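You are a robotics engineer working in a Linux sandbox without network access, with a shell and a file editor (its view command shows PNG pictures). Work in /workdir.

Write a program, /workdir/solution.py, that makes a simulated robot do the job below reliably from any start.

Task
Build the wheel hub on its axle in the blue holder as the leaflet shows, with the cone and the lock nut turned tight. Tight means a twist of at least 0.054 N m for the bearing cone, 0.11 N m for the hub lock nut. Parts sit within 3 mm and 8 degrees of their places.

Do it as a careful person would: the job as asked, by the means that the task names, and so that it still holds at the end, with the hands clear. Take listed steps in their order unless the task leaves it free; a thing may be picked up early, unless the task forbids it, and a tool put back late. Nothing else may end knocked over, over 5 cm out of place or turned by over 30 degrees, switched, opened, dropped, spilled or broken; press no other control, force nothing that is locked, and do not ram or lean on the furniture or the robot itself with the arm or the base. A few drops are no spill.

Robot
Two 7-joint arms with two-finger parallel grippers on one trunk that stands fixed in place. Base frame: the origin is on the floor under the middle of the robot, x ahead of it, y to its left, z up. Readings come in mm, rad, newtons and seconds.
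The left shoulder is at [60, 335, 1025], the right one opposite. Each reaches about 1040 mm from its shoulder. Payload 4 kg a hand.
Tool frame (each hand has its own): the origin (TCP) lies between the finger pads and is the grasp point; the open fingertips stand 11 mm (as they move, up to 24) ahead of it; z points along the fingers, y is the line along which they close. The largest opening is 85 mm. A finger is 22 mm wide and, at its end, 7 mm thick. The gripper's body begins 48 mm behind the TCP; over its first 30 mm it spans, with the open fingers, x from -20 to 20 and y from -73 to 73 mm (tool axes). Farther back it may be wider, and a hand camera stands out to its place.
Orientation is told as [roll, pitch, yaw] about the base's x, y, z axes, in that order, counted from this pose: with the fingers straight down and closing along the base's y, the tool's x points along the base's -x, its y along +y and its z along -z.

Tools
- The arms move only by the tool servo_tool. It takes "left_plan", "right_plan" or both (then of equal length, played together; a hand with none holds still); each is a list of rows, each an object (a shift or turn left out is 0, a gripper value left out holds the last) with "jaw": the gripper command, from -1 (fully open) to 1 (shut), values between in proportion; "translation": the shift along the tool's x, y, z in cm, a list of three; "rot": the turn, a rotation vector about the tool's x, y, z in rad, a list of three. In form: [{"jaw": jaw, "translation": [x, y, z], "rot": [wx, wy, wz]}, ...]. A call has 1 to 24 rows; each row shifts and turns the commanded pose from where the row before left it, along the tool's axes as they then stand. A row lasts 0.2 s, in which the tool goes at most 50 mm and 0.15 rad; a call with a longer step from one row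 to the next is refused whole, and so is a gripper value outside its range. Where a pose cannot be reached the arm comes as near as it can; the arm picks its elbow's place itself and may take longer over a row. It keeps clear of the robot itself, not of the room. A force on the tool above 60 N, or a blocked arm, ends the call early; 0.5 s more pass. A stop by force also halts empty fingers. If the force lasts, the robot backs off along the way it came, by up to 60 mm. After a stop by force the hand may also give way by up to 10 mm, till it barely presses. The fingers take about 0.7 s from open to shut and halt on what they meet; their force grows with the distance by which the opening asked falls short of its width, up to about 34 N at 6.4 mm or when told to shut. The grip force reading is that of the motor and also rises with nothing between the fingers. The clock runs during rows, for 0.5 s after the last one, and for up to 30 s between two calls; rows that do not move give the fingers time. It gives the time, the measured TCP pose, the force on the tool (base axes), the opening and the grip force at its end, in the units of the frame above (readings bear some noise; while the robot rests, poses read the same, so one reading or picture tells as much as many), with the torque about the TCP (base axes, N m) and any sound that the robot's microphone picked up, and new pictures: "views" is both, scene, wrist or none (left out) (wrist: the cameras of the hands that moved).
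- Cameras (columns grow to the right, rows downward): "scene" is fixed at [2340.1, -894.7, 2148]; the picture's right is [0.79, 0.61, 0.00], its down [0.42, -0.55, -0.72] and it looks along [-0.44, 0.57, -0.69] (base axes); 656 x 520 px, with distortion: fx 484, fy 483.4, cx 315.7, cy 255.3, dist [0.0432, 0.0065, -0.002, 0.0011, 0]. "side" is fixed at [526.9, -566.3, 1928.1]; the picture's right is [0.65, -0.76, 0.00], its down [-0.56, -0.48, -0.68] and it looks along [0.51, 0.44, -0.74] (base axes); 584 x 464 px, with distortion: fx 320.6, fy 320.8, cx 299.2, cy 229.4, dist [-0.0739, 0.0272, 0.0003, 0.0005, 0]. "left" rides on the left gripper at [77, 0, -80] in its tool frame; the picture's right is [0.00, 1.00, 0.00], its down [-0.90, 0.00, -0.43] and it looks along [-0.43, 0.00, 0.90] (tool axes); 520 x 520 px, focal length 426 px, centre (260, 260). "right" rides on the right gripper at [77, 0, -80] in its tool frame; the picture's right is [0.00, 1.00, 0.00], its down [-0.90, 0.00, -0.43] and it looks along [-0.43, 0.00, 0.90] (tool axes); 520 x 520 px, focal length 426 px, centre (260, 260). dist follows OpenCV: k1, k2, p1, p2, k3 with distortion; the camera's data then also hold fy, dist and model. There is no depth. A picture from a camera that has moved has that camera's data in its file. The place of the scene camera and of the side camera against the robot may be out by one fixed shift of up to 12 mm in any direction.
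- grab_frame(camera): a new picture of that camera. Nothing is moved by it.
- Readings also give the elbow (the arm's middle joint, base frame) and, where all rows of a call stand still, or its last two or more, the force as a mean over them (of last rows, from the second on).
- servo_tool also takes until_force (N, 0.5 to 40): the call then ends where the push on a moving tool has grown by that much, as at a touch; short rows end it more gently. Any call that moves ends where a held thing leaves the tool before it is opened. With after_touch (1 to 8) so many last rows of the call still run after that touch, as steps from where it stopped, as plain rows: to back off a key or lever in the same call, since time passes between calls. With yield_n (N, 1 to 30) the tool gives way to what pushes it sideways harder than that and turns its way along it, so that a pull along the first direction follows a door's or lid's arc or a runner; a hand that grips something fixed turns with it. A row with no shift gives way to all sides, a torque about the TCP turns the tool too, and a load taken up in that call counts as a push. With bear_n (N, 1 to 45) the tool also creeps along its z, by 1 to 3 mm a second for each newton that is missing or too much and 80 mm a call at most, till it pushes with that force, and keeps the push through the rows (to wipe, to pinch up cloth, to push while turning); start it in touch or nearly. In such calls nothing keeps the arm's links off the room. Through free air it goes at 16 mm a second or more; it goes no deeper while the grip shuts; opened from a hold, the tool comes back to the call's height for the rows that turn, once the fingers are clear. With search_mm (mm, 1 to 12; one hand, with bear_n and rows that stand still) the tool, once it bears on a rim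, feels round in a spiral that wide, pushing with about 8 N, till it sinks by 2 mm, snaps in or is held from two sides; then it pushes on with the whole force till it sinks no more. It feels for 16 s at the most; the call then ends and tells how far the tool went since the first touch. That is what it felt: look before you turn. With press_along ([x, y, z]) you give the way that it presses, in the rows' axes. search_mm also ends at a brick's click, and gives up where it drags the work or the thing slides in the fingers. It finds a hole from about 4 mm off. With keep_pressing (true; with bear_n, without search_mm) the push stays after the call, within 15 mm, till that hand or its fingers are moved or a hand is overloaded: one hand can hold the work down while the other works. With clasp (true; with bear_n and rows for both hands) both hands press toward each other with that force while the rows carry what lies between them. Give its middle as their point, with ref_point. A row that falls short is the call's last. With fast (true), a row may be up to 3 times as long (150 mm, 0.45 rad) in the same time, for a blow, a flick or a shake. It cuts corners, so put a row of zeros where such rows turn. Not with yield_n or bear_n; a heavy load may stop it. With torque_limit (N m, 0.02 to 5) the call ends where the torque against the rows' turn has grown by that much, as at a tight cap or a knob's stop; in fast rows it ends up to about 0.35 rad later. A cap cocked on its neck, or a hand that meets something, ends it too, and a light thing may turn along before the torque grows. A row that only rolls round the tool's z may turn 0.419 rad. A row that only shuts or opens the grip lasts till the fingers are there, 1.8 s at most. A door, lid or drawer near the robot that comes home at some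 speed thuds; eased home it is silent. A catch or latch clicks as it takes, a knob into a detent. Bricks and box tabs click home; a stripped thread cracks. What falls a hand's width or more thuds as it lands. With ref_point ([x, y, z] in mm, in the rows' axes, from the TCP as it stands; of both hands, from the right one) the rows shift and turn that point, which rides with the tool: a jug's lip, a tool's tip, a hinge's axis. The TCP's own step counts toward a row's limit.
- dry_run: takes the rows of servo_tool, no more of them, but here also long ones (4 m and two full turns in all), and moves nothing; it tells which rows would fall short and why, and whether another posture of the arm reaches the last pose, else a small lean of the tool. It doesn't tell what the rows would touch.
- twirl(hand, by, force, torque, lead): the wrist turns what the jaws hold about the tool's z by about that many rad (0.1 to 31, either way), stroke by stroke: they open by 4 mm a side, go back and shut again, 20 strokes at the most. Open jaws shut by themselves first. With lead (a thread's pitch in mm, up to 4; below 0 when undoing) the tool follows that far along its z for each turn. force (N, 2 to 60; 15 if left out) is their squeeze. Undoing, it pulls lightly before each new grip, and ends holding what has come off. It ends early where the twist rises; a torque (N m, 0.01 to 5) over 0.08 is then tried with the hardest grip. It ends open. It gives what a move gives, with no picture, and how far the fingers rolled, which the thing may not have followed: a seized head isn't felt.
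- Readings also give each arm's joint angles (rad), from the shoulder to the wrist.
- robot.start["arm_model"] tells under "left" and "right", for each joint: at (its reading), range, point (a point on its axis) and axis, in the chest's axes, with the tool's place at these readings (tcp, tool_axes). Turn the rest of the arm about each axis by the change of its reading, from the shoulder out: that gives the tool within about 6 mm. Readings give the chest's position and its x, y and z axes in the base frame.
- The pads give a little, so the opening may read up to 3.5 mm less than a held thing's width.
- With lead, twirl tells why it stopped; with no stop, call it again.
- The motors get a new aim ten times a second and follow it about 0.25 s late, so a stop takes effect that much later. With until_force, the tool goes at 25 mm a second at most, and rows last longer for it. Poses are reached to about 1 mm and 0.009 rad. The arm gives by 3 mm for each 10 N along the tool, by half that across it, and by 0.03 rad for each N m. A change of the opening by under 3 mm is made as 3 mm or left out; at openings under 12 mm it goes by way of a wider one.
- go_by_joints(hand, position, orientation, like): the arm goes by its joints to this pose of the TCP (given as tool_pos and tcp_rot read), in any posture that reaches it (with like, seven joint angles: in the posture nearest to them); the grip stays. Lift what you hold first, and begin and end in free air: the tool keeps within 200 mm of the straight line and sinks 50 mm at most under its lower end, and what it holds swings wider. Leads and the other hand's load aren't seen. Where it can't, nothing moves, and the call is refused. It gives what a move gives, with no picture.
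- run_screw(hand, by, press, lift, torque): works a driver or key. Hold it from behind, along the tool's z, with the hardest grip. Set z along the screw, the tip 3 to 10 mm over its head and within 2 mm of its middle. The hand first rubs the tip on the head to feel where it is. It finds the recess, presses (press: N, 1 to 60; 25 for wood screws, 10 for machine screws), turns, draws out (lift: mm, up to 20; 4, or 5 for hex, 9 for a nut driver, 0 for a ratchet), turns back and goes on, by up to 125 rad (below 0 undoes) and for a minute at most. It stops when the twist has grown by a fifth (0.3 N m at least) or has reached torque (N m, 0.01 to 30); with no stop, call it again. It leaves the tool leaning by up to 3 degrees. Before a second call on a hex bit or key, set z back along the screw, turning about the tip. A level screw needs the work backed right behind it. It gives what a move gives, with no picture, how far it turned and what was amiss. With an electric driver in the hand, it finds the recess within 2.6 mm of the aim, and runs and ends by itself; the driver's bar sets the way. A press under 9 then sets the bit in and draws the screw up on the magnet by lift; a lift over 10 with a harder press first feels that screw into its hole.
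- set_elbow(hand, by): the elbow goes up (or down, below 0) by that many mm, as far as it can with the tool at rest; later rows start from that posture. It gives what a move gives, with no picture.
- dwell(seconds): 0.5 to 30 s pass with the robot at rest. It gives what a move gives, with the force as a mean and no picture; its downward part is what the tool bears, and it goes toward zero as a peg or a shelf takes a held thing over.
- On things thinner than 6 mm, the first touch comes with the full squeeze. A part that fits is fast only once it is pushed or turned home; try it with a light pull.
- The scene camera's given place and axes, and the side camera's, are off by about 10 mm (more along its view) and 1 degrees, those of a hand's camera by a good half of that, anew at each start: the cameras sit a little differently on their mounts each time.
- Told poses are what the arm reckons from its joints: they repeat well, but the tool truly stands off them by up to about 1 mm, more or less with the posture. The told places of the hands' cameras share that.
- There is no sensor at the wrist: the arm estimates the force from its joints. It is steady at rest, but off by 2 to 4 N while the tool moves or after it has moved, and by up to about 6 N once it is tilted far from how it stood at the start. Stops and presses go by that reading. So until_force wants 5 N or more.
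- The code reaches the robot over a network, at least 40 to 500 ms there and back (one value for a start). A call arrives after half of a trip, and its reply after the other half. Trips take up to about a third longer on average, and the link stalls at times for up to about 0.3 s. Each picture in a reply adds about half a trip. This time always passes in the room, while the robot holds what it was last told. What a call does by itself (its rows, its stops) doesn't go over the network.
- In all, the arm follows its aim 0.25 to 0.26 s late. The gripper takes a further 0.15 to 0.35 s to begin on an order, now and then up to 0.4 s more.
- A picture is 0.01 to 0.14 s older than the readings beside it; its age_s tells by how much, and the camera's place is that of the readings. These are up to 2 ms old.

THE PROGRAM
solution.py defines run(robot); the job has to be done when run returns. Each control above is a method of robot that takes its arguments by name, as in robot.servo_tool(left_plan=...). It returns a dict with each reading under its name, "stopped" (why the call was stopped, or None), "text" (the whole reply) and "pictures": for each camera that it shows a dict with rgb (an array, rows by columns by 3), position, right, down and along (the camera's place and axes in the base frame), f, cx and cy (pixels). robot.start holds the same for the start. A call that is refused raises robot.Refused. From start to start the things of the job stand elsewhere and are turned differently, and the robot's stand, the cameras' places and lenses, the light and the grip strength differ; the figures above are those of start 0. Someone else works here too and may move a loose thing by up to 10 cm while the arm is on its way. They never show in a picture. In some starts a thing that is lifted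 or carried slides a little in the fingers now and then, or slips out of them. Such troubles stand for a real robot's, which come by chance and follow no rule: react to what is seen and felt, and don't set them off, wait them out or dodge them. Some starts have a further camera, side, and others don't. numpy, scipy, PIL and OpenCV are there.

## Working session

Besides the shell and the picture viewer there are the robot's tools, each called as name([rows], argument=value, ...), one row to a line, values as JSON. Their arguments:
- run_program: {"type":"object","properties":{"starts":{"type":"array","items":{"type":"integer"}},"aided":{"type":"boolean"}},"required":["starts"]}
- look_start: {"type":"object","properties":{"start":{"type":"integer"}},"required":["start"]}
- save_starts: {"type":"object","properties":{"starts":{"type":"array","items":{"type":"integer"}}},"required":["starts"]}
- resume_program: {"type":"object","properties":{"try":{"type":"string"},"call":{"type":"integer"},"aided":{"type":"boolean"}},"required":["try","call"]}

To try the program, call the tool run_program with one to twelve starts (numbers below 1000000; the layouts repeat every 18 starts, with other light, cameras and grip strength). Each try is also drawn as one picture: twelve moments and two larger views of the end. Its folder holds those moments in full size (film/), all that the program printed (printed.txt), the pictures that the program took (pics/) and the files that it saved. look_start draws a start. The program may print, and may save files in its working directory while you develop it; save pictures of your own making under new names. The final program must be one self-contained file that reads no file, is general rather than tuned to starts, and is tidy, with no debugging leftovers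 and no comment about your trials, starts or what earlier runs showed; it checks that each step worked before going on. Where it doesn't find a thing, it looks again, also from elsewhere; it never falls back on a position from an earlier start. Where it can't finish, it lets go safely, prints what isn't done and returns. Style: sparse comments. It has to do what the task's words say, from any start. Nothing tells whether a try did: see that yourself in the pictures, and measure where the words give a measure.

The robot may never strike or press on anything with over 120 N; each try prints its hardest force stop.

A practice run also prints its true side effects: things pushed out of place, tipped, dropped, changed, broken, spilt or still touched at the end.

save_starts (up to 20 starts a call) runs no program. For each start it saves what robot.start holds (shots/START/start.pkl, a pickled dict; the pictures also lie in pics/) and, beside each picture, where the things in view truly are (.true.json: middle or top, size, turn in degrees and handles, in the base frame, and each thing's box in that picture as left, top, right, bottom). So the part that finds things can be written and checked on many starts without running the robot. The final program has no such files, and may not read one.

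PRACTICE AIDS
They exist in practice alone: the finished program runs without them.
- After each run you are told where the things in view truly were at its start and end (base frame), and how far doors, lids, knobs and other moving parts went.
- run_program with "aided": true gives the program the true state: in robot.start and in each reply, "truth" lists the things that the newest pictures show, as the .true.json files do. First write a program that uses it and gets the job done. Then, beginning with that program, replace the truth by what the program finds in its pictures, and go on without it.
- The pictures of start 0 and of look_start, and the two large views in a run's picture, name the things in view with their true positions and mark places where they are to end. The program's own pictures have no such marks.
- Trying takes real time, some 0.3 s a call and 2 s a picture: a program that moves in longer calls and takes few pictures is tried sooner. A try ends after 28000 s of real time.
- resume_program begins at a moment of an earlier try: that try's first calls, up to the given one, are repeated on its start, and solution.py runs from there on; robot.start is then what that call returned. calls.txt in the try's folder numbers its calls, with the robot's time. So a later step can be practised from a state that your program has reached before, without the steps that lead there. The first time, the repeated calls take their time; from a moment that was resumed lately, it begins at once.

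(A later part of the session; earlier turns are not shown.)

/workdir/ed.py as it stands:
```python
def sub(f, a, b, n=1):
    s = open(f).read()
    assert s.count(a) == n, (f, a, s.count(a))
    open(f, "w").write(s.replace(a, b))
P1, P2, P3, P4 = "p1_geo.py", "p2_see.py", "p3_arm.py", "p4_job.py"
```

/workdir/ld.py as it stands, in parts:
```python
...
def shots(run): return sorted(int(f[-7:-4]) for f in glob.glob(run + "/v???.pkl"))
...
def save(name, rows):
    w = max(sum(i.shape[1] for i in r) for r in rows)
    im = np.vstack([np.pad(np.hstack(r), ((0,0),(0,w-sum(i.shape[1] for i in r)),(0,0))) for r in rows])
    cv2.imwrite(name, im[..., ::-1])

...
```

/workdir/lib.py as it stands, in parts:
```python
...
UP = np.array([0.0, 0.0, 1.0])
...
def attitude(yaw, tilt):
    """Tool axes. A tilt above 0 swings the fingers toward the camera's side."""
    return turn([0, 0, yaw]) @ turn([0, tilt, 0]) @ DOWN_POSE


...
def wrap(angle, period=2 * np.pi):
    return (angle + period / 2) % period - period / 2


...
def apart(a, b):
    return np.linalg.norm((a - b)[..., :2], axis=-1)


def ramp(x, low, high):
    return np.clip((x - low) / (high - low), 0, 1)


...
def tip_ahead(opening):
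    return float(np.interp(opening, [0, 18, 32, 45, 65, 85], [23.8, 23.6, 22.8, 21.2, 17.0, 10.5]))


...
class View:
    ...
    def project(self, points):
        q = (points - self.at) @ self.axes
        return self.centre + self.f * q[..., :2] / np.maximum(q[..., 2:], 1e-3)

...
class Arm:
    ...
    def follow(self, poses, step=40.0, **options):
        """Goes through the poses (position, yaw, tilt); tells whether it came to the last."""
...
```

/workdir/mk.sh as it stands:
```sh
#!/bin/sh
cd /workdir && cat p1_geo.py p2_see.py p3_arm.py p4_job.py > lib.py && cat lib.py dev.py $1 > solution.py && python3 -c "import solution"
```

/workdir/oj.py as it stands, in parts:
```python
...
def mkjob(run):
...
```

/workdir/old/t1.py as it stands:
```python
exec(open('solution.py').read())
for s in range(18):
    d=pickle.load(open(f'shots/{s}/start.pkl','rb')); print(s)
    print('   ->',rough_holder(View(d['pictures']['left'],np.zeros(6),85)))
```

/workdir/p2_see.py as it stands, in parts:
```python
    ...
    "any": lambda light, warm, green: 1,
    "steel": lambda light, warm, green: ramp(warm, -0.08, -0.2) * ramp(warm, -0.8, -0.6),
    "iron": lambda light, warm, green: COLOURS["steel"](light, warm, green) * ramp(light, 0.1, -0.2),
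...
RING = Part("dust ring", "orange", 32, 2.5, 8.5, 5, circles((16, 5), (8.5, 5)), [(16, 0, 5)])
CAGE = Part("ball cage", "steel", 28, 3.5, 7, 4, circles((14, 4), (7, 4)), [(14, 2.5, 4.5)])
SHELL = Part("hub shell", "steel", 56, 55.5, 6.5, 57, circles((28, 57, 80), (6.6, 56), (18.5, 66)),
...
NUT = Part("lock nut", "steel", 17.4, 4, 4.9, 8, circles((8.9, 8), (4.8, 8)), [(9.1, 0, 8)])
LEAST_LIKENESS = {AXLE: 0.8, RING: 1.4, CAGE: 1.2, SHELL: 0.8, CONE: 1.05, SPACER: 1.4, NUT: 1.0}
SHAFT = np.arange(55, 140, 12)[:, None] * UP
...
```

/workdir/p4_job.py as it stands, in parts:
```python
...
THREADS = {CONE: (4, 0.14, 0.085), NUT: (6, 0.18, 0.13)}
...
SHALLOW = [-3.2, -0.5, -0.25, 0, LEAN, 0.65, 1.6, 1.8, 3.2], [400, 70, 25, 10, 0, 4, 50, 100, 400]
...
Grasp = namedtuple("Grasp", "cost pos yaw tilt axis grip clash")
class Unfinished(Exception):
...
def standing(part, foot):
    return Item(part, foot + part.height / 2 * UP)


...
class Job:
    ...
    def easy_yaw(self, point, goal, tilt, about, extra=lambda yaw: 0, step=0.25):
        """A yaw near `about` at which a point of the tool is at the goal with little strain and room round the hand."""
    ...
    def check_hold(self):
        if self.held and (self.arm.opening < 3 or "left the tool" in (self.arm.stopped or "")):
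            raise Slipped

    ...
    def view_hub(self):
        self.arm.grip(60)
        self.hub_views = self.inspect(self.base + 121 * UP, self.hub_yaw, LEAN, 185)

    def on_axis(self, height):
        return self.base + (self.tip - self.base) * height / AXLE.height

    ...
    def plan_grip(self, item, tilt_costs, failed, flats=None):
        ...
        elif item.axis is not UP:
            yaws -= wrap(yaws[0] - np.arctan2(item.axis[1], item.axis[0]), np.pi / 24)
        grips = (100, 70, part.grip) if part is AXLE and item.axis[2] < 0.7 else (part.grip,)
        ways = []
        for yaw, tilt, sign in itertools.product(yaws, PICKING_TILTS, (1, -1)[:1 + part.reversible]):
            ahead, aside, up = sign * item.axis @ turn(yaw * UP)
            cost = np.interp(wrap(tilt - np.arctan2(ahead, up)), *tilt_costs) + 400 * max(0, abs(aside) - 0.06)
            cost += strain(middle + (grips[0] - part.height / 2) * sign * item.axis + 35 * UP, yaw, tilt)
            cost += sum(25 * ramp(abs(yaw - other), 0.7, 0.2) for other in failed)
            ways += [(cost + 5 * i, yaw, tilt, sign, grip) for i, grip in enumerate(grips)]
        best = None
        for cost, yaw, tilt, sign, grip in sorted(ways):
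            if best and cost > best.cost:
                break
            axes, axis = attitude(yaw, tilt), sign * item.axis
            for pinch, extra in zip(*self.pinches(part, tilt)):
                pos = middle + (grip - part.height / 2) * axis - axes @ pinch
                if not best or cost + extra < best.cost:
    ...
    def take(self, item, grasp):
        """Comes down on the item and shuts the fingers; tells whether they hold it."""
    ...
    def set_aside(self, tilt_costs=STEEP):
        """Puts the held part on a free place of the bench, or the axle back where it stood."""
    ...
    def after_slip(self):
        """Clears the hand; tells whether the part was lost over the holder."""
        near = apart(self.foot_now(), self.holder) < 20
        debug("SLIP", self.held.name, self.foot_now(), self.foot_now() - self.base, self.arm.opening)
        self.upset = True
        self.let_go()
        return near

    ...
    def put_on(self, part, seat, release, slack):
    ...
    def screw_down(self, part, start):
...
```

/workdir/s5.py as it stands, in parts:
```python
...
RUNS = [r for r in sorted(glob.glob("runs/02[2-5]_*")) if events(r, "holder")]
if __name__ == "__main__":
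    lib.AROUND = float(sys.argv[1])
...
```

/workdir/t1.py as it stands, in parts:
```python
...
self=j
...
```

```bash
cd /workdir; sed -n 331,700p p4_job.py
```

```text
                break
            axes, axis = attitude(yaw, tilt), sign * item.axis
            for pinch, extra in zip(*self.pinches(part, tilt)):
                pos = middle + (grip - part.height / 2) * axis - axes @ pinch
                if not best or cost + extra < best.cost:
                    hand = pos + points @ axes.T
                    clash = tight.depth(hand)
                    extra += np.interp(clash, [-0.6, 3, 100], [0, 80, 400]) + 15 * ramp(roomy.depth(hand), 0, 20)
                    if not best or cost + extra < best.cost:
                        best = Grasp(cost + extra, pos, yaw, tilt, axis, grip, clash)
        return best

    def fetch(self, part, tilt_costs):
        """Finds such a part and lifts it."""
        failed, mistaken, sweeps = [], [], itertools.cycle((0, -110, 90))
        for attempt in range(12):
            items = self.known(part)
            if not items or attempt == 0 and len(items) < self.wanted(part):
                items = self.search(part, next(sweeps), mistaken)
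            if not items:
                continue
            grasp, item = min(((self.plan_grip(i, tilt_costs, failed), i) for i in items), key=lambda way: way[0].cost)
            guess = item.middle
            views = self.close_look(item, grasp.yaw, grasp.tilt, mistaken)
            debug("close", part.name, item.middle, bool(views))
            flats = None
            if views and part is NUT and item.axis is UP:
                flats = best_turn(views, hexagon(17, 4), item.middle, np.arange(0, np.pi / 3, 0.03))
            grasp = views and self.plan_grip(item, tilt_costs, failed, flats)
            if not grasp or grasp.clash > 20:
                self.loose.remove(item)
                mistaken = mistaken[-3:] + [guess] * self.upset
                continue
            debug("grip", grasp.cost, grasp.clash, grasp.yaw - outward(item.middle), grasp.tilt, grasp.axis,
                  grasp.grip, (item.middle + (grasp.grip - part.height / 2) * grasp.axis - grasp.pos) @ attitude(grasp.yaw, grasp.tilt))
            if part is AXLE:
                angles = self.heading + np.arange(-0.78, 0.78, 0.02)
                self.axle_flats = best_turn(views, rectangle(70, 70, -73), item.middle, angles)
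            if self.take(item, grasp):
                return self.lift(item)
            failed.append(grasp.yaw)
            self.upset = True
        raise Unfinished(f"the {part.name} could not be found or picked up")

    def take(self, item, grasp):
        """Comes down on the item and shuts the fingers; tells whether they hold it."""
        arm, part, (_, pos, yaw, tilt, axis, grip, _) = self.arm, item.part, grasp
        hover = pos + (part.below(-axis) - (grip - part.height / 2) * axis[2] + 22) * UP
        arm.grip(part.width + 14)
        if not self.travel(hover, yaw, tilt):
            return False
        arm.settle(np.zeros(3), hover)
        arm.move(arm.aim + pos - hover, step=3, until_force=10)
        debug("down", arm.pos - pos, arm.stopped)
        if arm.pos[2] > pos[2] + 3 or not part.width - 4 < arm.grip(0) < part.width + 3:
            debug("missed", arm.opening)
            arm.grip(part.width + 14)
            arm.move(hover, step=10)
            return False
        axes = turn(yaw * UP) @ turn([0, np.arctan2(axis @ heading_vector(yaw), axis[2]), 0])
        self.held, self.part_axes, self.taken = part, arm.axes.T @ axes, grasp
        self.foot = arm.axes.T @ (item.middle + (grip - part.height / 2) * axis - grip * axes[:, 2] - arm.pos)
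        debug("took", arm.opening)
        return True

    def take_again(self, part, foot, tilt):
        """Takes hold of a part that is on the axle, or of the axle in the holder."""
        pos = foot + part.grip * UP - attitude(self.hub_yaw, tilt) @ self.pinches(part, tilt)[0][0]
        return self.take(standing(part, foot), Grasp(0, pos, self.hub_yaw, tilt, UP, part.grip, 0))

    def lift(self, item):
        arm, part, (x, y, z) = self.arm, item.part, item.middle
        self.loose.remove(item)
        if item.axis is UP and z - part.height / 2 > self.bench + 14:
            self.pegs += [(x, y, part.hole + 3, self.bench + 18), (x, y, part.hole - 1, self.bench + 24)]
        elif item.axis is UP and z - part.height / 2 > self.bench + 5 and part in (AXLE, CONE):
            self.pegs.append((x, y, 11, self.bench + (27 if part is AXLE else 18)))
        arm.follow([(arm.aim + rise * UP, arm.yaw, arm.tilt) for rise in (2, 5, 9, 14, 20, 27, 35)])
        self.check_hold()

    # Handling the held part

    def foot_now(self):
        return self.arm.pos + self.arm.axes @ self.foot

    def upright_tilt(self):
        return np.arctan2(self.part_axes[0, 2], -self.part_axes[2, 2])

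    def measure_hold(self):
        """Sees how the part really lies in the fingers; tells whether it was made out."""
        part, grip, view = self.held, self.taken.grip, self.picture()
        outline = part.rims_from if part.height > 10 else part.outline
        pinch, step = self.foot + self.part_axes[:, 2] * grip, 0.02 if part is AXLE else 0.04
        fits = []
        for pitch in step * (np.arange(-42, 43) if part is SHELL and self.upset else np.arange(-15, 16)):
            axes = turn([0, pitch, 0]) @ self.part_axes
            guess = view.tcp + view.tool_axes @ (pinch - axes[:, 2] * grip)
            place, fit = locate([view], outline, guess, [6, 1.2, 6], view.tool_axes @ axes, pull=0.015)
            fits.append((fit - 0.25 * min(abs(pitch), 0.25), fit, place, axes))
        _, fit, place, axes = max(fits, key=lambda f: f[0])
        debug("hold", part.name, fit, np.arcsin(np.cross(self.part_axes[:, 2], axes[:, 2])[1]),
              place - view.tcp - view.tool_axes @ (pinch - axes[:, 2] * grip), self.arm.opening)
        if fit > 0.2:
            self.foot, self.part_axes = view.tool_axes.T @ (place - view.tcp), axes
        return fit > 0.2

    def carry(self, goal, yaw, tilt):
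        return self.travel(goal - attitude(yaw, tilt) @ self.foot, yaw, tilt)

    def lower(self, goal, step=1.2, force=8):
        """Lowers the held part's foot to the goal, or till it touches; gives how far it stays above."""
        self.arm.move(self.arm.aim + goal - self.foot_now(), step=step, until_force=force)
        self.check_hold()
        debug("lower", self.foot_now() - goal, self.foot_now()[2] - self.base[2], bool(self.arm.stopped))
        return self.foot_now()[2] - goal[2]

    def wiggle(self, radius):
        """Circles the held part under a light push, so that it finds its seat."""
        arm = self.arm
        spiral = [radius * t * heading_vector(4 * np.pi * t) for t in np.linspace(0, 1, 20)] + [np.zeros(3)]
        arm.follow([(arm.aim + s, arm.yaw, arm.tilt) for s in spiral], bear_n=6, press_along=(-UP @ arm.aim_axes).tolist())
        arm.resync()
        self.check_hold()
        debug("wiggle", self.foot_now() - self.base, self.arm.stopped)

    def let_go(self):
        width, self.held = self.held.width, None
        self.arm.grip(width + 14)
        self.arm.move(self.arm.aim + 40 * UP, step=15)

    def laying_pose(self, spot, tilt_costs):
        """The pose that sets the held part on the spot as upright as may be, the axle flat, and easy to take."""
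        part, axis = self.held, self.part_axes[:, 2]
        middle = self.foot + part.height / 2 * axis
        tilt = np.clip(wrap(self.upright_tilt() + np.pi / 2, np.pi) if part is AXLE else self.upright_tilt(), -0.5, 0.9)

        def taking(yaw):
            laid = attitude(yaw, tilt) @ axis
            return self.plan_grip(Item(part, spot + part.below(laid) * UP, laid), tilt_costs, []).cost

        yaw = self.easy_yaw(middle, spot + 30 * UP, tilt, outward(spot), taking)
        pos = spot - attitude(yaw, tilt) @ middle
        pos[2] = self.bench - (self.riding() @ attitude(yaw, tilt).T)[:, 2].min()
        return pos, yaw, tilt

    def set_aside(self, tilt_costs=STEEP):
        """Puts the held part on a free place of the bench, or the axle back where it stood."""
        part, self.upset = self.held, True
        if part is AXLE and self.taken.axis[2] == 1:
            pos, yaw, tilt = self.taken[1:4]
            self.travel(pos + 30 * UP, yaw, tilt)
        else:
            spot = self.free_spot()
            for _ in range(2):
                pos, yaw, tilt = self.laying_pose(spot, tilt_costs)
                self.travel(pos + 20 * UP, yaw, tilt)
                self.measure_hold()
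        debug("aside", part.name, pos, tilt, self.upright_tilt())
        self.lower(self.foot_now() + (pos[2] - 7 - self.arm.pos[2]) * UP)
        axis = self.arm.axes @ self.part_axes[:, 2]
        item = Item(part, self.foot_now() + part.height / 2 * axis, axis)
        self.let_go()
        self.loose.append(item)

    def after_slip(self):
        """Clears the hand; tells whether the part was lost over the holder."""
        near = apart(self.foot_now(), self.holder) < 20
        debug("SLIP", self.held.name, self.foot_now(), self.foot_now() - self.base, self.arm.opening)
        self.upset = True
        self.let_go()
        return near

    def axle_yaw(self, tilt):
        """A yaw that lines the axle's nut up with the jaws if its flats are known, and leaves room to turn it."""
        def turning(yaw):
            return sum(strain(self.base + 20 * UP - attitude(y, tilt) @ self.foot, y, tilt) for y in (yaw - 0.5, yaw + 0.5)) / 2

        if self.taken.axis[2] < 1:
            return self.easy_yaw(self.foot, self.base, tilt, self.arm.yaw, turning)
        about = outward(self.base) + wrap(self.taken.yaw + self.heading - self.axle_flats - outward(self.base), np.pi / 3)
        return self.easy_yaw(self.foot, self.base, tilt, about, turning, np.pi / 3)

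    def engage(self, release, tilt_costs):
        """Starts the held part on the axle, or the axle in the bore; tries round about where it stands on a rim."""
        arm, part = self.arm, self.held
        mouth, depth = self.base + 15.5 * UP if part is AXLE else self.tip, 14 if part is SHELL else 10
        for shift in [np.zeros(3)] * 2 + [r * heading_vector(a * np.pi / 3) for r in (1.8, 3.2) for a in range(6)]:
            tilt = self.upright_tilt()
            if np.interp(tilt, *tilt_costs) > 100:
                return False
            yaw = self.axle_yaw(tilt) if part is AXLE else self.easy_yaw(self.foot, self.on_axis(release), tilt, self.hub_yaw)
            self.carry(mouth + 21 * UP + 40 * heading_vector(yaw), yaw, tilt)
            if not self.measure_hold():
                return False
            if abs(self.upright_tilt() - tilt) > 0.3:
                continue
            if not self.carry(mouth + shift + 5 * UP, yaw, self.upright_tilt()):
                return False
            arm.settle(self.foot, mouth + shift + 4 * UP)
            self.check_hold()
            if self.lower(mouth + shift - depth * UP) < depth - 5:
                return True
            arm.move(arm.aim + 8 * UP, step=4)
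            self.check_hold()
        return False

    # The steps

    def clear_holder(self):
        """Moves a cone out of the way that the built hub would shut in."""
        if any(apart(item.middle, self.holder) < 75 for item in self.known(CONE)):
            for _ in range(4):
                try:
                    self.fetch(CONE, STEEP)
                    return self.set_aside()
                except Slipped:
                    self.after_slip()

    def sink_axle(self):
        """Lowers the axle into the bore, turning it to and fro till its nut goes between the jaws."""
        arm = self.arm
        for yaw in arm.yaw + 0.08 * np.array([2, -2, -4, 4, 6, -6, -7, -5, -3, -1, 1, 3, 5, 7, 0]):
            if self.lower(self.base - 3 * UP) < 5.5:
                break
            arm.move(arm.aim + 3.5 * UP, step=3)
            pos = arm.aim + (arm.aim_axes - attitude(yaw, arm.tilt)) @ self.foot
            arm.move(pos, yaw, torque_limit=0.25 + 0.3 * abs(arm.tilt))
            self.check_hold()
            debug("twist", arm.stopped)
        else:
            self.lower(self.base - 3 * UP)

    def slide_down(self, release):
        """Leads the held part down the axle, as far as the hand has room."""
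        arm = self.arm
        if abs(arm.tilt - LEAN) > 0.12:
            release = max(release, (90 if arm.tilt < LEAN else 55) - self.held.grip)
        hand = self.on_axis(release) + (hand_points(arm.opening) - self.foot) @ arm.axes.T
        goal = self.on_axis(release + max(0, Relief(self.obstacles(), self.bench, 4).depth(hand) + 5))
        if 100 < release < 115:
            goal[:2] = self.cup[:2]
        if self.foot_now()[2] > goal[2] + 15:
            self.lower(self.on_axis(goal[2] - self.base[2] + 12), step=4, force=10)
        if self.lower(goal - 2.5 * UP) > 5.5:
            self.wiggle(1.8)

    def check_hub(self, part, seat, before, sure):
        """Looks whether the part has come onto the axle, or the axle into the holder; gives its place or None."""
        self.stack.append((*self.base[:2], part.width / 2 + 1, self.base[2] + seat + part.height))
        self.view_hub()
        points = self.on_axis(seat) + (np.arange(32, 60, 4)[:, None] * UP if part is AXLE else part.face)
        change = np.median([np.linalg.norm(a.looks(points) - b.looks(points), axis=1) for a, b in zip(before, self.hub_views)])
        debug("change", change)
        if change > (0.15 if sure else 0.25):
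            return self.measure_hub(part, seat)
        self.stack.pop()
        return None

    def put_on(self, part, seat, release, slack):
        before, place = self.hub_views, None
        tilt_costs = STEEP if part is AXLE else DEEP if seat + part.grip < 90 else SHALLOW
        for _ in range(8):
            sure = False
            try:
                if place is None:
                    self.fetch(part, tilt_costs)
                    if not self.engage(release, tilt_costs):
                        self.set_aside(tilt_costs)
                        continue
                if place is None or self.take_again(part, place, 0.0 if part is AXLE else LEAN):
                    self.sink_axle() if part is AXLE else self.slide_down(release)
                    self.let_go()
                    sure = True
            except Slipped:
                if not self.after_slip():
                    continue
            place = self.check_hub(part, seat, before, sure)
            if place is not None and place[2] < self.base[2] + seat + slack and (self.upright or part is not AXLE):
                if part is SHELL:
                    self.cup = place
                return
        raise Unfinished(f"the {part.name} would not go to its place")

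    def twirl(self, pos, angle, torque):
        """Turns what stands between the fingers; gives the turns made, and whether the twist stopped them."""
        arm = self.arm
        arm.move(pos, tilt=0.0, step=8)
        arm.settle(np.zeros(3), pos)
        reply = self.robot.twirl(hand="left", by=angle, lead=float(np.sign(angle)), torque=torque)
        arm.note(reply)
        arm.jaw = 1 - 2 * arm.opening / 85
        arm.resync()
        debug("twirl", arm.pos - pos, arm.yaw - outward(pos), arm.opening, arm.stopped, reply["fingers rolled"])
        return abs(reply["fingers rolled"]) / (2 * np.pi), "twist" in (arm.stopped or "")

    def screw_down(self, part, start):
        arm, (needed, torque, least) = self.arm, THREADS[part]
        seat = start - needed
        for _ in range(4):
            pos = self.on_axis(seat + part.height - 5.5) + tip_ahead(part.width) * UP
            arm.grip(part.width + 12)
            self.travel(pos + 35 * UP, outward(pos), 0.0)
            total = stops = 0
            while stops < 2 and total < needed + 2.5:
                turns, stopped = self.twirl(pos, 2 * np.pi, torque)
                total, stops = total + max(turns, 0.2), (stops + 1) * stopped
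            arm.move(arm.aim + 40 * UP, step=15)
            self.view_hub()
            place = self.measure_hub(part, seat)
            home = place[2] < self.base[2] + seat + 2.2
            if home and stops == 2:
                return
            if home:
                torque = max(least, 0.8 * torque)
            elif self.take_again(part, place, 0.0):
                if stops:
                    self.twirl(arm.aim, -2 * np.pi, 0.25)
                else:
                    self.wiggle(2.5)
                self.let_go()
        raise Unfinished(f"the {part.name} did not come tight")

    def build(self):
        Arm(self.robot, "right").move([380, -450, 1100])
        self.map_bench()
        self.measure_holder()
        self.clear_holder()
        while self.todo:
            part, seat, release, slack = self.todo[0]
            self.put_on(part, seat, release, slack)
            if part in THREADS:
                self.screw_down(part, seat)
            self.todo.pop(0)

    def withdraw(self):
        try:
            if self.held:
                self.set_aside()
        except Slipped:
            self.after_slip()
        self.arm.move([*self.arm.aim[:2], max(self.arm.aim[2], self.bench + 310)], step=25)


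def run(robot):
    job = Job(robot)
    try:
        job.build()
        print("The hub is built, with the cone and the lock nut tight.")
    except (Unfinished, Slipped, robot.Refused) as trouble:
        print(f"Stopped: {trouble}. Not done: {', '.join(step[0].name for step in job.todo)}.")
    job.withdraw()
```

```bash
cd /workdir; cat dev.py; echo ------; cat x_drop2.py; echo ------; cat t7.py; echo -----; cat sm.sh; echo ----; cat ld.py; echo ----; cat oj.py; echo
```

```text
import pickle, time, os
np.set_printoptions(precision=2, suppress=True, linewidth=220)
_S = {"n": 0, "calls": 0, "truth": {}, "clock": 0}
def debug(*a):
    if a[0] == "cand" and a[4] < 0.1: return
    line = [f"[{_S['calls']} {_S['clock']:.0f}s]", *[round(float(x), 3) if isinstance(x, (float, np.floating)) else x for x in a]]
    with open("log.txt", "a") as f: print(*line, file=f)
    if a[0] in ("SLIP", "missed", "UNWIND"): print(*line[:3])
def extra(r):
    return [l for l in r["text"].split("\n") if not l.startswith(("left", "right", "chest", "head", "clock", "stopped"))]
class _Robot:
    def __init__(s, r): s.r, s.start, s.Refused = r, r.start, r.Refused
    def __getattr__(s, n):
        f = getattr(s.r, n)
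        def g(**k):
            out = f(**k); _S["calls"] += 1; _S["clock"] = out.get("clock") or _S["clock"]
            if out.get("stopped") and "until_force" not in k and n != "twirl": debug("STOP", n, out["stopped"])
            if n == "servo_tool" and extra(out) not in ([], [""]): debug("TEXT", extra(out))
            t = out.get("truth")
            if n == "grab_frame" and t:
                t = t["things"] if isinstance(t, dict) else t
                _S["now"] = t
                for x in t:
                    if not x["name"].startswith(("hub", "dust r", "ball", "brass", "bearing", "axle", "leaflet", "hand")): continue
                    key = (x["name"], *x["centre"], x["tilt"])
                    if key not in _S["truth"]:
                        _S["truth"][key] = 1
                        if _S["n"] > 8: debug("   T", x["name"], x["centre"], x["yaw"], x["tilt"], x["foot_top_z"])
            return out
        return g
_picture = Job.picture
def picture(self):
    v = _picture(self); _S["n"] += 1
    pickle.dump(dict(pic=dict(rgb=cv2.imencode(".png", v.rgb)[1], f=v.f, cx=v.centre[0], cy=v.centre[1], position=v.told_at, right=v.told_axes[:, 0], down=v.told_axes[:, 1], along=v.told_axes[:, 2]),
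                     opening=v.opening, mount=self.camera.mount, colour=self.camera.bench_colour, bench=self.bench, base=getattr(self, "base", None), held=self.held and self.held.name, truth=_S.get('now'),
                     foot=getattr(self, "foot", None), part_axes=getattr(self, "part_axes", None)), open(f"v{_S['calls']:03d}.pkl", "wb"))
    return v
Job.picture = picture
_follow = Arm.follow
def follow(self, poses, *a, **k):
    ok = _follow(self, poses, *a, **k)
    if not ok and not k: debug("SHORT", self.pos - poses[-1][0], self.yaw - poses[-1][1], self.tilt - poses[-1][2], np.array(self.joints))
    return ok
Arm.follow = follow
_pass = Job.pass_over
def pass_over(self, *a):
    ok = _pass(self, *a); _S.setdefault("j", []).append([_S["calls"], *self.arm.joints])
    return ok
Job.pass_over = pass_over
_run = run
def run(robot):
    t = time.time()
    try: _run(_Robot(robot))
    finally:
        j = np.array(_S.get("j", [[0] * 8])); np.save("joints.npy", j)
        import resource
        debug("END", time.time() - t, j.min(0)[1:], j.max(0)[1:], resource.getrusage(0).ru_maxrss // 1024)
------

# test hook: lets some parts fall once somewhere on the way to the holder
_carry = Job.carry
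ODDS = {AXLE: 0.3, SHELL: 0.45, CONE: 0.5, RING: 0.35, CAGE: 0.35, SPACER: 0.5, NUT: 0.5}
def carry(self, goal, yaw, tilt):
    rng = _S.setdefault("rng", np.random.default_rng(int(abs(self.camera.mount[0]) * 1e6)))
    key = (self.held.name, len(self.todo))
    if key not in _S:
        _S[key] = 1
        if rng.random() < ODDS[self.held]:
            a, t = self.arm, rng.uniform(0.05, 1)
            pos = a.aim + t * (goal - attitude(yaw, tilt) @ self.foot - a.aim)
            self.travel(pos, a.yaw + t * (yaw - a.yaw), a.tilt + t * (tilt - a.tilt))
            debug("TESTDROP", self.held.name, t)
            step = unit(goal - self.foot_now()) @ a.axes * 0.6
            a.jaw = 1 - 2 * (self.held.width + 10) / 85
            a.play([{"jaw": a.jaw, "translation": step.tolist()}] * 3); self.robot.dwell(seconds=1.5); a.resync(); a.opening = 0
            raise Slipped
    return _carry(self, goal, yaw, tilt)
Job.carry = carry
------
# cage likeness: true and false sightings, for variants of the model
from oj import *
import os
def vec(t): return np.array([float(x) for x in re.search(r"\[(.*?)\]",t)[1].split()])
cases=[]
for run in sorted(glob.glob("runs/03[23]_start*")+glob.glob("runs/028_start*")):
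    ev=[(n,t,k) for k,w in ((3,"lies ball cage"),(4,"search ball cage")) for n,t in events(run,w)]
    if not ev: continue
    j=mkjob(run); j.loose=[]; g=j.ground([])
    for n,t,k in sorted(ev)[:9]:
        vs=last(run,n,k); p=vec(t)
        tr=[y for v in vs for y in v.d["truth"] or [] if y["name"]=="ball cage" and apart(np.array(y["centre"]),p)<8]
        cases.append((run[5:],n,k,p,tr[0]["tilt"] if tr else None,run,g))
def variant(name):
    lib.View.tint=T0
    if "e" in name:
        def tint(self,colour):
            if colour=="steel" and colour not in self.cache:
                l,w,g=np.moveaxis(cv2.GaussianBlur(self.logs,(0,0),0.7)-self.camera.bench_colour,-1,0)
                self.cache[colour]=np.float32(ramp(w,-0.08,-0.2)*ramp(cv2.erode(np.float32(w),np.ones((3,3))),-0.8,-0.6)*self.clear)
            return T0(self,colour)
        lib.View.tint=tint
    h={"0":1,"1":2.25,"2":3}[name[0]]
    return Part("ball cage","steel",28,3.5,7,4,CAGE.outline,[(14,3.5-h,3.5+h)])
T0=lib.View.tint
for c in cases:
    out=[]
    for name in ("0","0e","1","1e","2e"):
        part=variant(name); vs=last(c[5],c[1],c[2])
        s,m,a=find_anyhow(vs,part,c[3],10,c[6]); out.append(f"{s:5.2f}/{abs(a[2]):.2f}")
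    print(c[0],c[1],"close" if c[2]==3 else "far  ",c[3].round(),"tilt",c[4],*out,flush=True)
-----
#!/bin/sh
# compact log from each drop/slip to the next seen
awk '/TESTDROP|SLIP/{f=1} f&&!/cand|close |twirl|stock|tip |change|down /{print} /seen /{f=0}' $1/log.txt | sed 's/  */ /g' | cut -c1-${3:-130} | head -${2:-60}
----
import pickle, glob, re, numpy as np, cv2, lib
from lib import *
np.set_printoptions(precision=2, suppress=True, linewidth=220)
lib.debug = lambda *a: None
def logof(run): return (glob.glob(run + "/log.txt") + [run + "/printed.txt"])[0]
def load(run, n):
    d = pickle.load(open(f"{run}/v{n:03d}.pkl", "rb"))
    p = dict(d["pic"]); p["rgb"] = cv2.imdecode(p["rgb"], 1)
    c = Camera(); c.mount = d["mount"]; c.bench_colour = d["colour"]
    v = View(p, c, d["opening"]); v.d = d
    return v
def events(run, word):
    out = []
    for l in open(logof(run)):
        m = re.match(r"\[(\d+) \d+s\] " + word + r"\b ?(.*)", l)
        if m: out.append((int(m[1]), m[2]))
    return out
def shots(run): return sorted(int(f[-7:-4]) for f in glob.glob(run + "/v???.pkl"))
def last(run, n, k=2): return [load(run, m) for m in [m for m in shots(run) if m <= n][-k:]]
def crop(v, p, r=70, s=2):
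    x, y = v.project(p).astype(int); im = cv2.copyMakeBorder(v.rgb, r+200, r+200, r+200, r+200, 0)
    return cv2.resize(im[y+200:y+200+2*r, x+200:x+200+2*r], None, fx=s, fy=s, interpolation=cv2.INTER_CUBIC)
def save(name, rows):
    w = max(sum(i.shape[1] for i in r) for r in rows)
    im = np.vstack([np.pad(np.hstack(r), ((0,0),(0,w-sum(i.shape[1] for i in r)),(0,0))) for r in rows])
    cv2.imwrite(name, im[..., ::-1])

def truth_at(run, n):
    """Latest printed truth lines up to call n: list of dict."""
    out = []
    for l in open(logof(run)):
        m = re.match(r"\[(\d+) \d+s\]    T ([a-z ]+) (\[.*?\]) (\S+) (\d+) ", l)
        if m and int(m[1]) == n: out.append(dict(name=m[2], centre=np.array(eval(m[3])), tilt=int(m[5])))
    return out
----
from ld import *
import time, pickle, sys
def mkjob(run):
    n0=events(run,"holder")[0][0]
    vs=[load(run,n) for n in shots(run) if n<=n0]
    later=load(run,[n for n in shots(run) if n>n0][0])
    class R: start=pickle.load(open("shots/0/start.pkl","rb"))
    j=Job(R()); j.camera=later.camera; j.bench=later.d["bench"]
    for v in vs: v.camera=j.camera; v.remount()
    j.above=vs[-4:]
    h=events(run,"holder")[0][1]; j.holder=np.array([float(x) for x in h[1:h.index("]")].split()]); j.heading=np.radians(float(h[h.index("]")+1:].split()[1]))
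    j.fixed = [(x, y, 9, z + 12) for x, y, z in find_leaflet(vs, j.bench, j.heading)]
    j.fixed += slab(j.holder + 10 * UP, 110, 70, j.heading) + [(*j.holder[:2], 19, j.bench + 49)]
    j.take_stock(); j.base=j.holder+27*UP
    return j
def gshow(i,g):
    return (round(g.cost), round(g.yaw-outward(i.middle),2), g.tilt, g.grip, (i.middle+(g.grip-i.part.height/2)*g.axis-g.pos)@attitude(g.yaw,g.tilt))
```

```bash
cd /workdir; cp p2_see.py old/p2_v33.py; cp p4_job.py old/p4_v33.py; cat > e1.py <<'EOF'
from ed import *
sub(P2, '''ramp(warm, -0.08, -0.2) * ramp(warm, -0.8, -0.6),''', '''ramp(warm, -0.08, -0.2) * ramp(cv2.erode(warm, None), -0.8, -0.6),''')
sub(P2, '''[(14, 2.5, 4.5)])''', '''[(14, 1.25, 5.75)])''')
sub(P2, '''CAGE: 1.2,''', '''CAGE: 0.9,''')
sub(P4, '''            cost += sum(25 * ramp(abs(yaw - other), 0.7, 0.2) for other in failed)
''', '''            cost += sum(90 * ramp(abs(wrap(yaw - other, np.pi)), 0.7, 0.2) for at, other in failed if apart(at, middle) < 4)
''')
sub(P4, '''            failed.append(grasp.yaw)
''', '''            failed.append((item.middle, grasp.yaw))
''')
sub(P4, '''    def screw_down(self, part, start):
        arm, (needed, torque, least) = self.arm, THREADS[part]
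        seat = start - needed
        for _ in range(4):
''', '''    def screw_down(self, part, start):
        """Turns the part home and tight; tells whether its thread has taken."""
        arm, (needed, torque, least) = self.arm, THREADS[part]
        seat = start - needed
        for attempt in range(4):
''')
sub(P4, '''            if home and stops == 2:
                return
            if home:
                torque = max(least, 0.8 * torque)
''', '''            if home and stops == 2:
                return True
            if home and not stops and attempt and part is NUT:
                return False
            if home:
                torque = max(least, 0.75 * torque)
''')
sub(P4, '''    def build(self):
''', '''    def turn_nut_over(self):
        """Takes the loose nut off the axle from the side, and lays it down the other way up."""
        item, tilt = standing(NUT, self.on_axis(122)), 1.65
        pinch = np.array([-8.5, 0, tip_ahead(NUT.width) - 5])
        yaw = self.easy_yaw(pinch, item.middle, tilt, self.hub_yaw)
        if not self.take(item, Grasp(0, item.middle - attitude(yaw, tilt) @ pinch, yaw, tilt, UP, NUT.grip, 0)):
            raise Unfinished("the lock nut spins freely and could not be taken off")
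        self.stack.pop()
        self.foot, self.part_axes = self.foot + NUT.height * self.part_axes[:, 2], self.part_axes * [-1, 1, -1]
        try:
            self.raise_held()
            self.set_aside(SHALLOW)
        except Slipped:
            self.after_slip()
        self.view_hub()

    def do_step(self, part, seat, release, slack):
        for _ in range(4):
            self.put_on(part, seat, release, slack)
            if part not in THREADS or self.screw_down(part, seat):
                return
            self.turn_nut_over()
        raise Unfinished("the lock nut does not take on the thread")

    def build(self):
''')
sub(P4, '''            part, seat, release, slack = self.todo[0]
            self.put_on(part, seat, release, slack)
            if part in THREADS:
                self.screw_down(part, seat)
            self.todo.pop(0)
''', '''            self.do_step(*self.todo[0])
            self.todo.pop(0)
''')
sub(P4, '''        arm, part, (x, y, z) = self.arm, item.part, item.middle
        self.loose.remove(item)
''', '''        part, (x, y, z) = item.part, item.middle
        self.loose.remove(item)
''')
sub(P4, '''        arm.follow([(arm.aim + rise * UP, arm.yaw, arm.tilt) for rise in (2, 5, 9, 14, 20, 27, 35)])
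        self.check_hold()

    # Handling the held part
''', '''        self.raise_held()

    # Handling the held part

    def raise_held(self):
        arm = self.arm
        arm.follow([(arm.aim + rise * UP, arm.yaw, arm.tilt) for rise in (2, 5, 9, 14, 20, 27, 35)])
        self.check_hold()
''')
EOF
python3 e1.py && ./mk.sh && cat t1.py | head -40; ls data | head -50; ls runs | tail -30
```

```text
# offline smoke test of the planning code on saved pictures
from ld import *
import time, pickle, sys
lib.debug = lambda *a: print(*a) if a[0]!="cand" else None
run="runs/026_start%s"%sys.argv[1]
vs=[load(run,n) for n in shots(run)]
class R:
    start=pickle.load(open("shots/%d/start.pkl"%(int(sys.argv[1])%18),"rb"))
j=Job(R())
j.above=vs[-4:]; cam=j.camera
for v in vs: v.camera=cam
j.bench,a=calibrate(vs,cam,750.); print(j.bench,a)
pixels = np.vstack([v.logs[::4, ::4].reshape(-1, 3) for v in j.above])
cam.bench_colour = np.median(pixels[pixels[:, 1] > 0.15], axis=0)
h=events(run,"holder")[0][1]; j.holder=np.array([float(x) for x in h[1:h.index("]")].split()]); j.heading=np.radians(float(h[h.index("]")+1:].split()[1]))
self=j
self.fixed = [(x, y, 9, z + 12) for x, y, z in find_leaflet(vs, self.bench, self.heading)]
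self.fixed += slab(self.holder + 10 * UP, 110, 70, self.heading) + [(*self.holder[:2], 19, self.bench + 49)]
t=time.time(); j.take_stock(); print(time.time()-t)
for i in j.loose:
    t=time.time(); g=j.plan_grip(i, STEEP if i.part is AXLE else DEEP if i.part in (RING,CAGE) else SHALLOW, []); print(i.part.name, round(g.cost), round(g.yaw-outward(i.middle),2), g.tilt, (i.middle+(i.part.grip-i.part.height/2)*g.axis-g.pos)@attitude(g.yaw,g.tilt), round(time.time()-t,2))
t=time.time(); print(j.free_spot(), time.time()-t)
print(j.easy_yaw(np.zeros(3), j.holder+173*UP, LEAN, outward(j.holder))-outward(j.holder))
0
1
10
11
12
13
14
15
16
17
2
3
4
5
6
7
8
9
029_start1
029_start2
029_start3
029_start8
029_start9
030_start0
030_start13
030_start3
030_start5
030_start8
030_start9
031_start1008
031_start1009
031_start1010
031_start1011
031_start1016
031_start1018
032_start1008
032_start2020
032_start2022
032_start2025
032_start2027
032_start2028
033_start3006
033_start3007
033_start3009
033_start3014
033_start3020
033_start3022
033_start3023
```

```bash
cd /workdir; cat > t8.py <<'EOF'
# stock regression on all dev runs
from oj import *
from multiprocessing import Pool
def one(run):
    try:
        j=mkjob(run)
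    except Exception as e:
        return run+" skip "+repr(e)
    tr={}
    for v in j.above:
        for y in v.d["truth"] or []: tr[(y["name"],*y["centre"])]=y
    out=[]
    for i in j.loose:
        d=[apart(np.array(y["centre"]),i.middle) for y in tr.values() if i.part.name.split()[-1] in y["name"]]
        out.append(f"{i.part.name.split()[-1]}:{min(d) if d else -1:.1f}")
    return run+f" {len(j.loose)} "+" ".join(out)
if __name__=="__main__":
    runs=[r for r in sorted(glob.glob("runs/02[6-9]_*")+glob.glob("runs/03[023]_*")) if shots(r)]
    with Pool(4) as p:
        for l in p.imap(one,runs): print(l,flush=True)
EOF
nproc; timeout 560 python3 t8.py
```

```text
2
runs/026_start13 skip IndexError('list index out of range')
runs/026_start14 skip IndexError('list index out of range')
runs/026_start5 skip IndexError('list index out of range')
runs/026_start7 skip IndexError('list index out of range')
runs/027_start13 9 axle:0.5 ring:1.3 ring:1.8 cage:1.6 cage:1.9 shell:1.9 cone:1.8 spacer:2.1 nut:1.8
runs/027_start14 9 axle:2.0 ring:1.9 ring:1.7 cage:1.9 cage:2.0 shell:1.8 cone:1.4 spacer:1.2 nut:1.5
runs/027_start5 9 axle:3.7 ring:1.0 ring:0.8 cage:0.8 cage:1.1 shell:1.4 cone:1.1 spacer:0.9 nut:1.7
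runs/027_start7 9 axle:1.6 ring:1.8 ring:2.1 cage:1.6 cage:2.0 shell:1.3 cone:2.0 spacer:1.9 nut:2.2
runs/028_start0 9 axle:0.4 ring:1.2 ring:0.8 cage:0.4 cage:0.4 shell:0.2 cone:0.4 spacer:0.2 nut:0.2
runs/028_start15 9 axle:1.9 ring:2.0 ring:1.7 cage:2.0 cage:1.9 shell:1.3 cone:1.2 spacer:1.3 nut:2.0
runs/028_start2 9 axle:2.5 ring:2.0 ring:1.1 cage:2.3 cage:2.2 shell:1.6 cone:2.3 spacer:0.9 nut:2.2
runs/028_start4 9 axle:7.4 ring:0.7 ring:0.4 cage:0.3 cage:0.4 shell:0.4 cone:0.3 spacer:2.6 nut:0.4
runs/028_start6 9 axle:0.4 ring:2.0 ring:1.5 cage:1.5 cage:1.2 shell:1.2 cone:0.9 spacer:1.7 nut:1.2
runs/028_start9 9 axle:1.2 ring:1.2 ring:1.3 cage:1.0 cage:1.3 shell:4.0 cone:1.1 spacer:2.1 nut:1.2
runs/029_start0 9 axle:1.2 ring:1.1 ring:0.6 cage:0.6 cage:0.4 shell:0.2 cone:0.8 spacer:1.0 nut:0.7
runs/029_start1 9 axle:4.9 ring:1.2 ring:1.5 cage:1.0 cage:1.8 shell:1.1 cone:1.5 spacer:1.0 nut:0.9
runs/029_start2 9 axle:6.1 ring:0.9 ring:2.8 cage:2.2 cage:2.5 shell:1.7 cone:2.3 spacer:1.0 nut:2.2
runs/029_start3 9 axle:1.9 ring:2.1 ring:1.5 cage:2.2 cage:2.4 shell:1.5 cone:2.3 spacer:2.1 nut:2.5
runs/029_start8 9 axle:1.4 ring:1.5 ring:2.3 cage:2.1 cage:1.6 shell:1.8 cone:2.2 spacer:2.2 nut:1.6
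runs/029_start9 9 axle:1.4 ring:1.4 ring:0.6 cage:1.2 cage:1.3 shell:4.2 cone:1.1 spacer:1.9 nut:1.3
runs/030_start0 9 axle:1.4 ring:1.8 ring:0.5 cage:0.5 cage:0.7 shell:0.2 cone:0.8 spacer:0.7 nut:0.6
runs/030_start13 9 axle:0.6 ring:1.1 ring:1.5 cage:1.3 cage:2.0 shell:1.9 cone:1.7 spacer:0.9 nut:1.5
runs/030_start3 9 axle:2.0 ring:2.0 ring:2.3 cage:2.1 cage:1.1 shell:1.4 cone:2.3 spacer:1.8 nut:2.3
runs/030_start5 9 axle:3.6 ring:0.7 ring:1.4 cage:0.9 cage:0.7 shell:1.3 cone:1.1 spacer:1.4 nut:1.5
runs/030_start8 8 ring:1.6 ring:2.1 cage:1.6 cage:2.3 shell:2.0 cone:1.9 spacer:1.9 nut:1.5
runs/030_start9 9 axle:1.0 ring:1.3 ring:0.7 cage:1.2 cage:1.5 shell:4.0 cone:1.0 spacer:1.9 nut:1.2
runs/032_start1008 9 axle:10.8 ring:1.0 ring:0.5 cage:0.9 cage:1.0 shell:1.0 cone:0.8 spacer:0.5 nut:0.4
runs/032_start2020 9 axle:4.1 ring:0.9 ring:1.1 cage:1.2 cage:1.0 shell:0.8 cone:1.2 spacer:0.9 nut:1.4
runs/032_start2022 9 axle:2.2 ring:2.6 ring:2.1 cage:1.8 cage:2.6 shell:2.0 cone:2.1 spacer:2.4 nut:2.5
runs/032_start2025 8 ring:0.6 ring:0.6 cage:1.0 cage:1.1 shell:4.1 cone:0.3 spacer:0.9 nut:0.5
runs/032_start2027 9 axle:1.8 ring:2.7 ring:1.8 cage:2.2 cage:2.2 shell:2.0 cone:2.5 spacer:1.9 nut:3.2
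runs/032_start2028 9 axle:0.6 ring:2.6 ring:0.9 cage:1.0 cage:1.3 shell:1.7 cone:1.6 spacer:2.5 nut:1.1
runs/033_start3006 9 axle:0.3 ring:0.9 ring:1.1 cage:0.8 cage:0.6 shell:0.6 cone:0.9 spacer:1.0 nut:0.7
runs/033_start3007 9 axle:1.1 ring:1.3 ring:1.1 cage:1.7 cage:0.1 shell:2.1 cone:1.2 spacer:1.3 nut:1.7
runs/033_start3009 8 ring:0.8 ring:1.1 cage:2.1 cage:0.9 shell:1.2 cone:1.7 spacer:1.3 nut:1.4
runs/033_start3014 9 axle:1.3 ring:1.2 ring:1.9 cage:2.0 cage:1.3 shell:1.4 cone:0.6 spacer:0.4 nut:1.3
runs/033_start3020 9 axle:1.0 ring:1.7 ring:0.4 cage:1.0 cage:0.7 shell:0.5 cone:0.3 spacer:1.5 nut:0.5
runs/033_start3022 9 axle:6.3 ring:1.5 ring:1.8 cage:1.2 cage:1.2 shell:0.8 cone:0.8 spacer:2.0 nut:0.9
runs/033_start3023 9 axle:1.7 ring:1.6 ring:0.8 cage:1.3 cage:1.7 shell:1.3 cone:1.7 spacer:1.5 nut:1.7
```

```bash
cd /workdir; for r in 032_start2025 033_start3009 032_start1008; do echo == $r; grep -v " T \|cand" runs/$r/log.txt | head -24 | cut -c1-220; grep "cand axle" runs/$r/log.txt | head -8; grep "T axle\|T hub axle" runs/$r/log.txt | head -3; done
```

```text
== 032_start2025
== 033_start3009
[17 27s] holder [665.34  81.   749.15] 0.558 89.983 [-0.32 -0.31 -4.43  0.   -0.    0.  ] 1209
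[17 27s] stock [('dust ring', [608.0, -125.0, 769.0]), ('dust ring', [618.0, -76.0, 767.0]), ('ball cage', [657.0, -135.0, 770.0]), ('ball cage', [667.0, -87.0, 768.0]), ('hub shell', [564.0, 128.0, 783.0]), ('bearing co
[22 42s] bore [664.29  81.   749.15] 0.568
[36 64s] stock [('axle', [599.0, 216.0, 831.0]), ('dust ring', [618.0, -76.0, 767.0]), ('dust ring', [608.0, -125.0, 766.0]), ('ball cage', [667.0, -87.0, 768.0]), ('ball cage', [656.0, -135.0, 770.0]), ('hub shell', [56
[43 82s] lies axle 1.33 [586.31 219.69 832.56] [0.   0.01 1.  ]
[43 82s] close axle [586.81 220.04 832.15] True
[43 82s] grip 0.0 -119.0 0.0 0 [0. 0. 1.] 131 [ 0.   0.  11.7]
[50 98s] down [ 0.59  0.56 -0.05] None
[51 100s] took 8.9
[54 105s] hold axle 0.434 0.0 [-0.48  0.21  0.3 ] 8.9
[57 114s] lower [ 0.19 -0.35 -0.1 ] 5.401 False
[58 116s] lower [ 0.39 -1.1   3.  ] 0.0 False
[65 126s] change 0.928
[65 126s] tip [  1.     0.15 144.2 ] 0.599
[65 126s] seen axle [1.08 0.15 0.05] 0.522
[72 137s] lies dust ring 2.182 [617.84 -76.28 770.33] [-0.04 -0.01  1.  ]
[72 137s] close dust ring [617.99 -76.28 769.65] True
[72 137s] grip 0.524 -2.419 -0.262 0.47 [0. 0. 1.] 2.5 [-3.  -0.  17.8]
[77 147s] down [-0.33  0.07  0.42] None
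[78 148s] took 31.4
[81 154s] hold dust ring 0.744 0.0 [ 0.29 -0.4   0.05] 31.4
[85 162s] lower [-0.25  0.04  0.86] 136.863 False
[86 167s] lower [ 0.91  0.14 -1.04] 47.963 False
[87 170s] lower [ 0.25 -0.1   2.08] 36.581 False
[17 27s] cand axle [657.99 375.7  758.15] 0.241 0.113 1
[36 64s] cand axle [598.69 215.7  758.15] 0.176 0.103 1
[36 64s] cand axle [649.24 384.15 758.15] 0.201 0.1 1
[54 105s]    T hub axle [624.0, 87.0, 888.0] -90.0 0 [815.0, 961.0]
[54 105s]    T axle block [586.0, 221.0, 764.0] -96.0 0 [750.0, 777.0]
[63 124s]    T hub axle [665.0, 80.0, 850.0] -90.0 0 [777.0, 923.0]
== 032_start1008grep: runs/032_start2025/log.txt: No such file or directory
grep: runs/032_start2025/log.txt: No such file or directory
grep: runs/032_start2025/log.txt: No such file or directory
grep: runs/032_start1008/log.txt: No such file or directory
grep: runs/032_start1008/log.txt: No such file or directory
grep: runs/032_start1008/log.txt: No such file or directory
```

```bash
cd /workdir; cat > t9.py <<'EOF'
from oj import *
rows=[]
for run in ["runs/033_start3009","runs/032_start2025","runs/030_start8","runs/032_start1008"]:
    j=mkjob(run)
    tr=[y for v in j.above for y in v.d["truth"] or [] if y["name"]=="hub axle"]
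    p=np.array(tr[0]["centre"]); print(run,p,[ (np.round(v.project(p-73*UP)), np.round(v.project(p+73*UP))) for v in j.above])
    rows.append([cv2.resize(v.rgb,(400,400)) for v in j.above])
save("v/a.png",rows)
EOF
python3 t9.py
```

```text
runs/033_start3009 [586. 219. 833.] [(array([403., 357.]), array([483., 406.])), (array([256., 356.]), array([252., 405.])), (array([122., 432.]), array([ 43., 524.])), (array([ 19., 562.]), array([-122.,  731.]))]
runs/032_start2025 [587. 189. 833.] [(array([431., 356.]), array([527., 408.])), (array([281., 353.]), array([290., 401.])), (array([147., 421.]), array([ 77., 509.])), (array([ 40., 545.]), array([-93., 707.]))]
runs/030_start8 [604. 246. 833.] [(array([366., 332.]), array([429., 368.])), (array([214., 341.]), array([189., 381.])), (array([ 78., 424.]), array([-26., 514.])), (array([-29., 564.]), array([-196.,  737.]))]
runs/032_start1008 [568. 239. 833.] [(array([377., 381.]), array([447., 446.])), (array([234., 389.]), array([220., 461.])), (array([104., 471.]), array([ 14., 592.])), (array([  5., 609.]), array([-147.,  815.]))]
```

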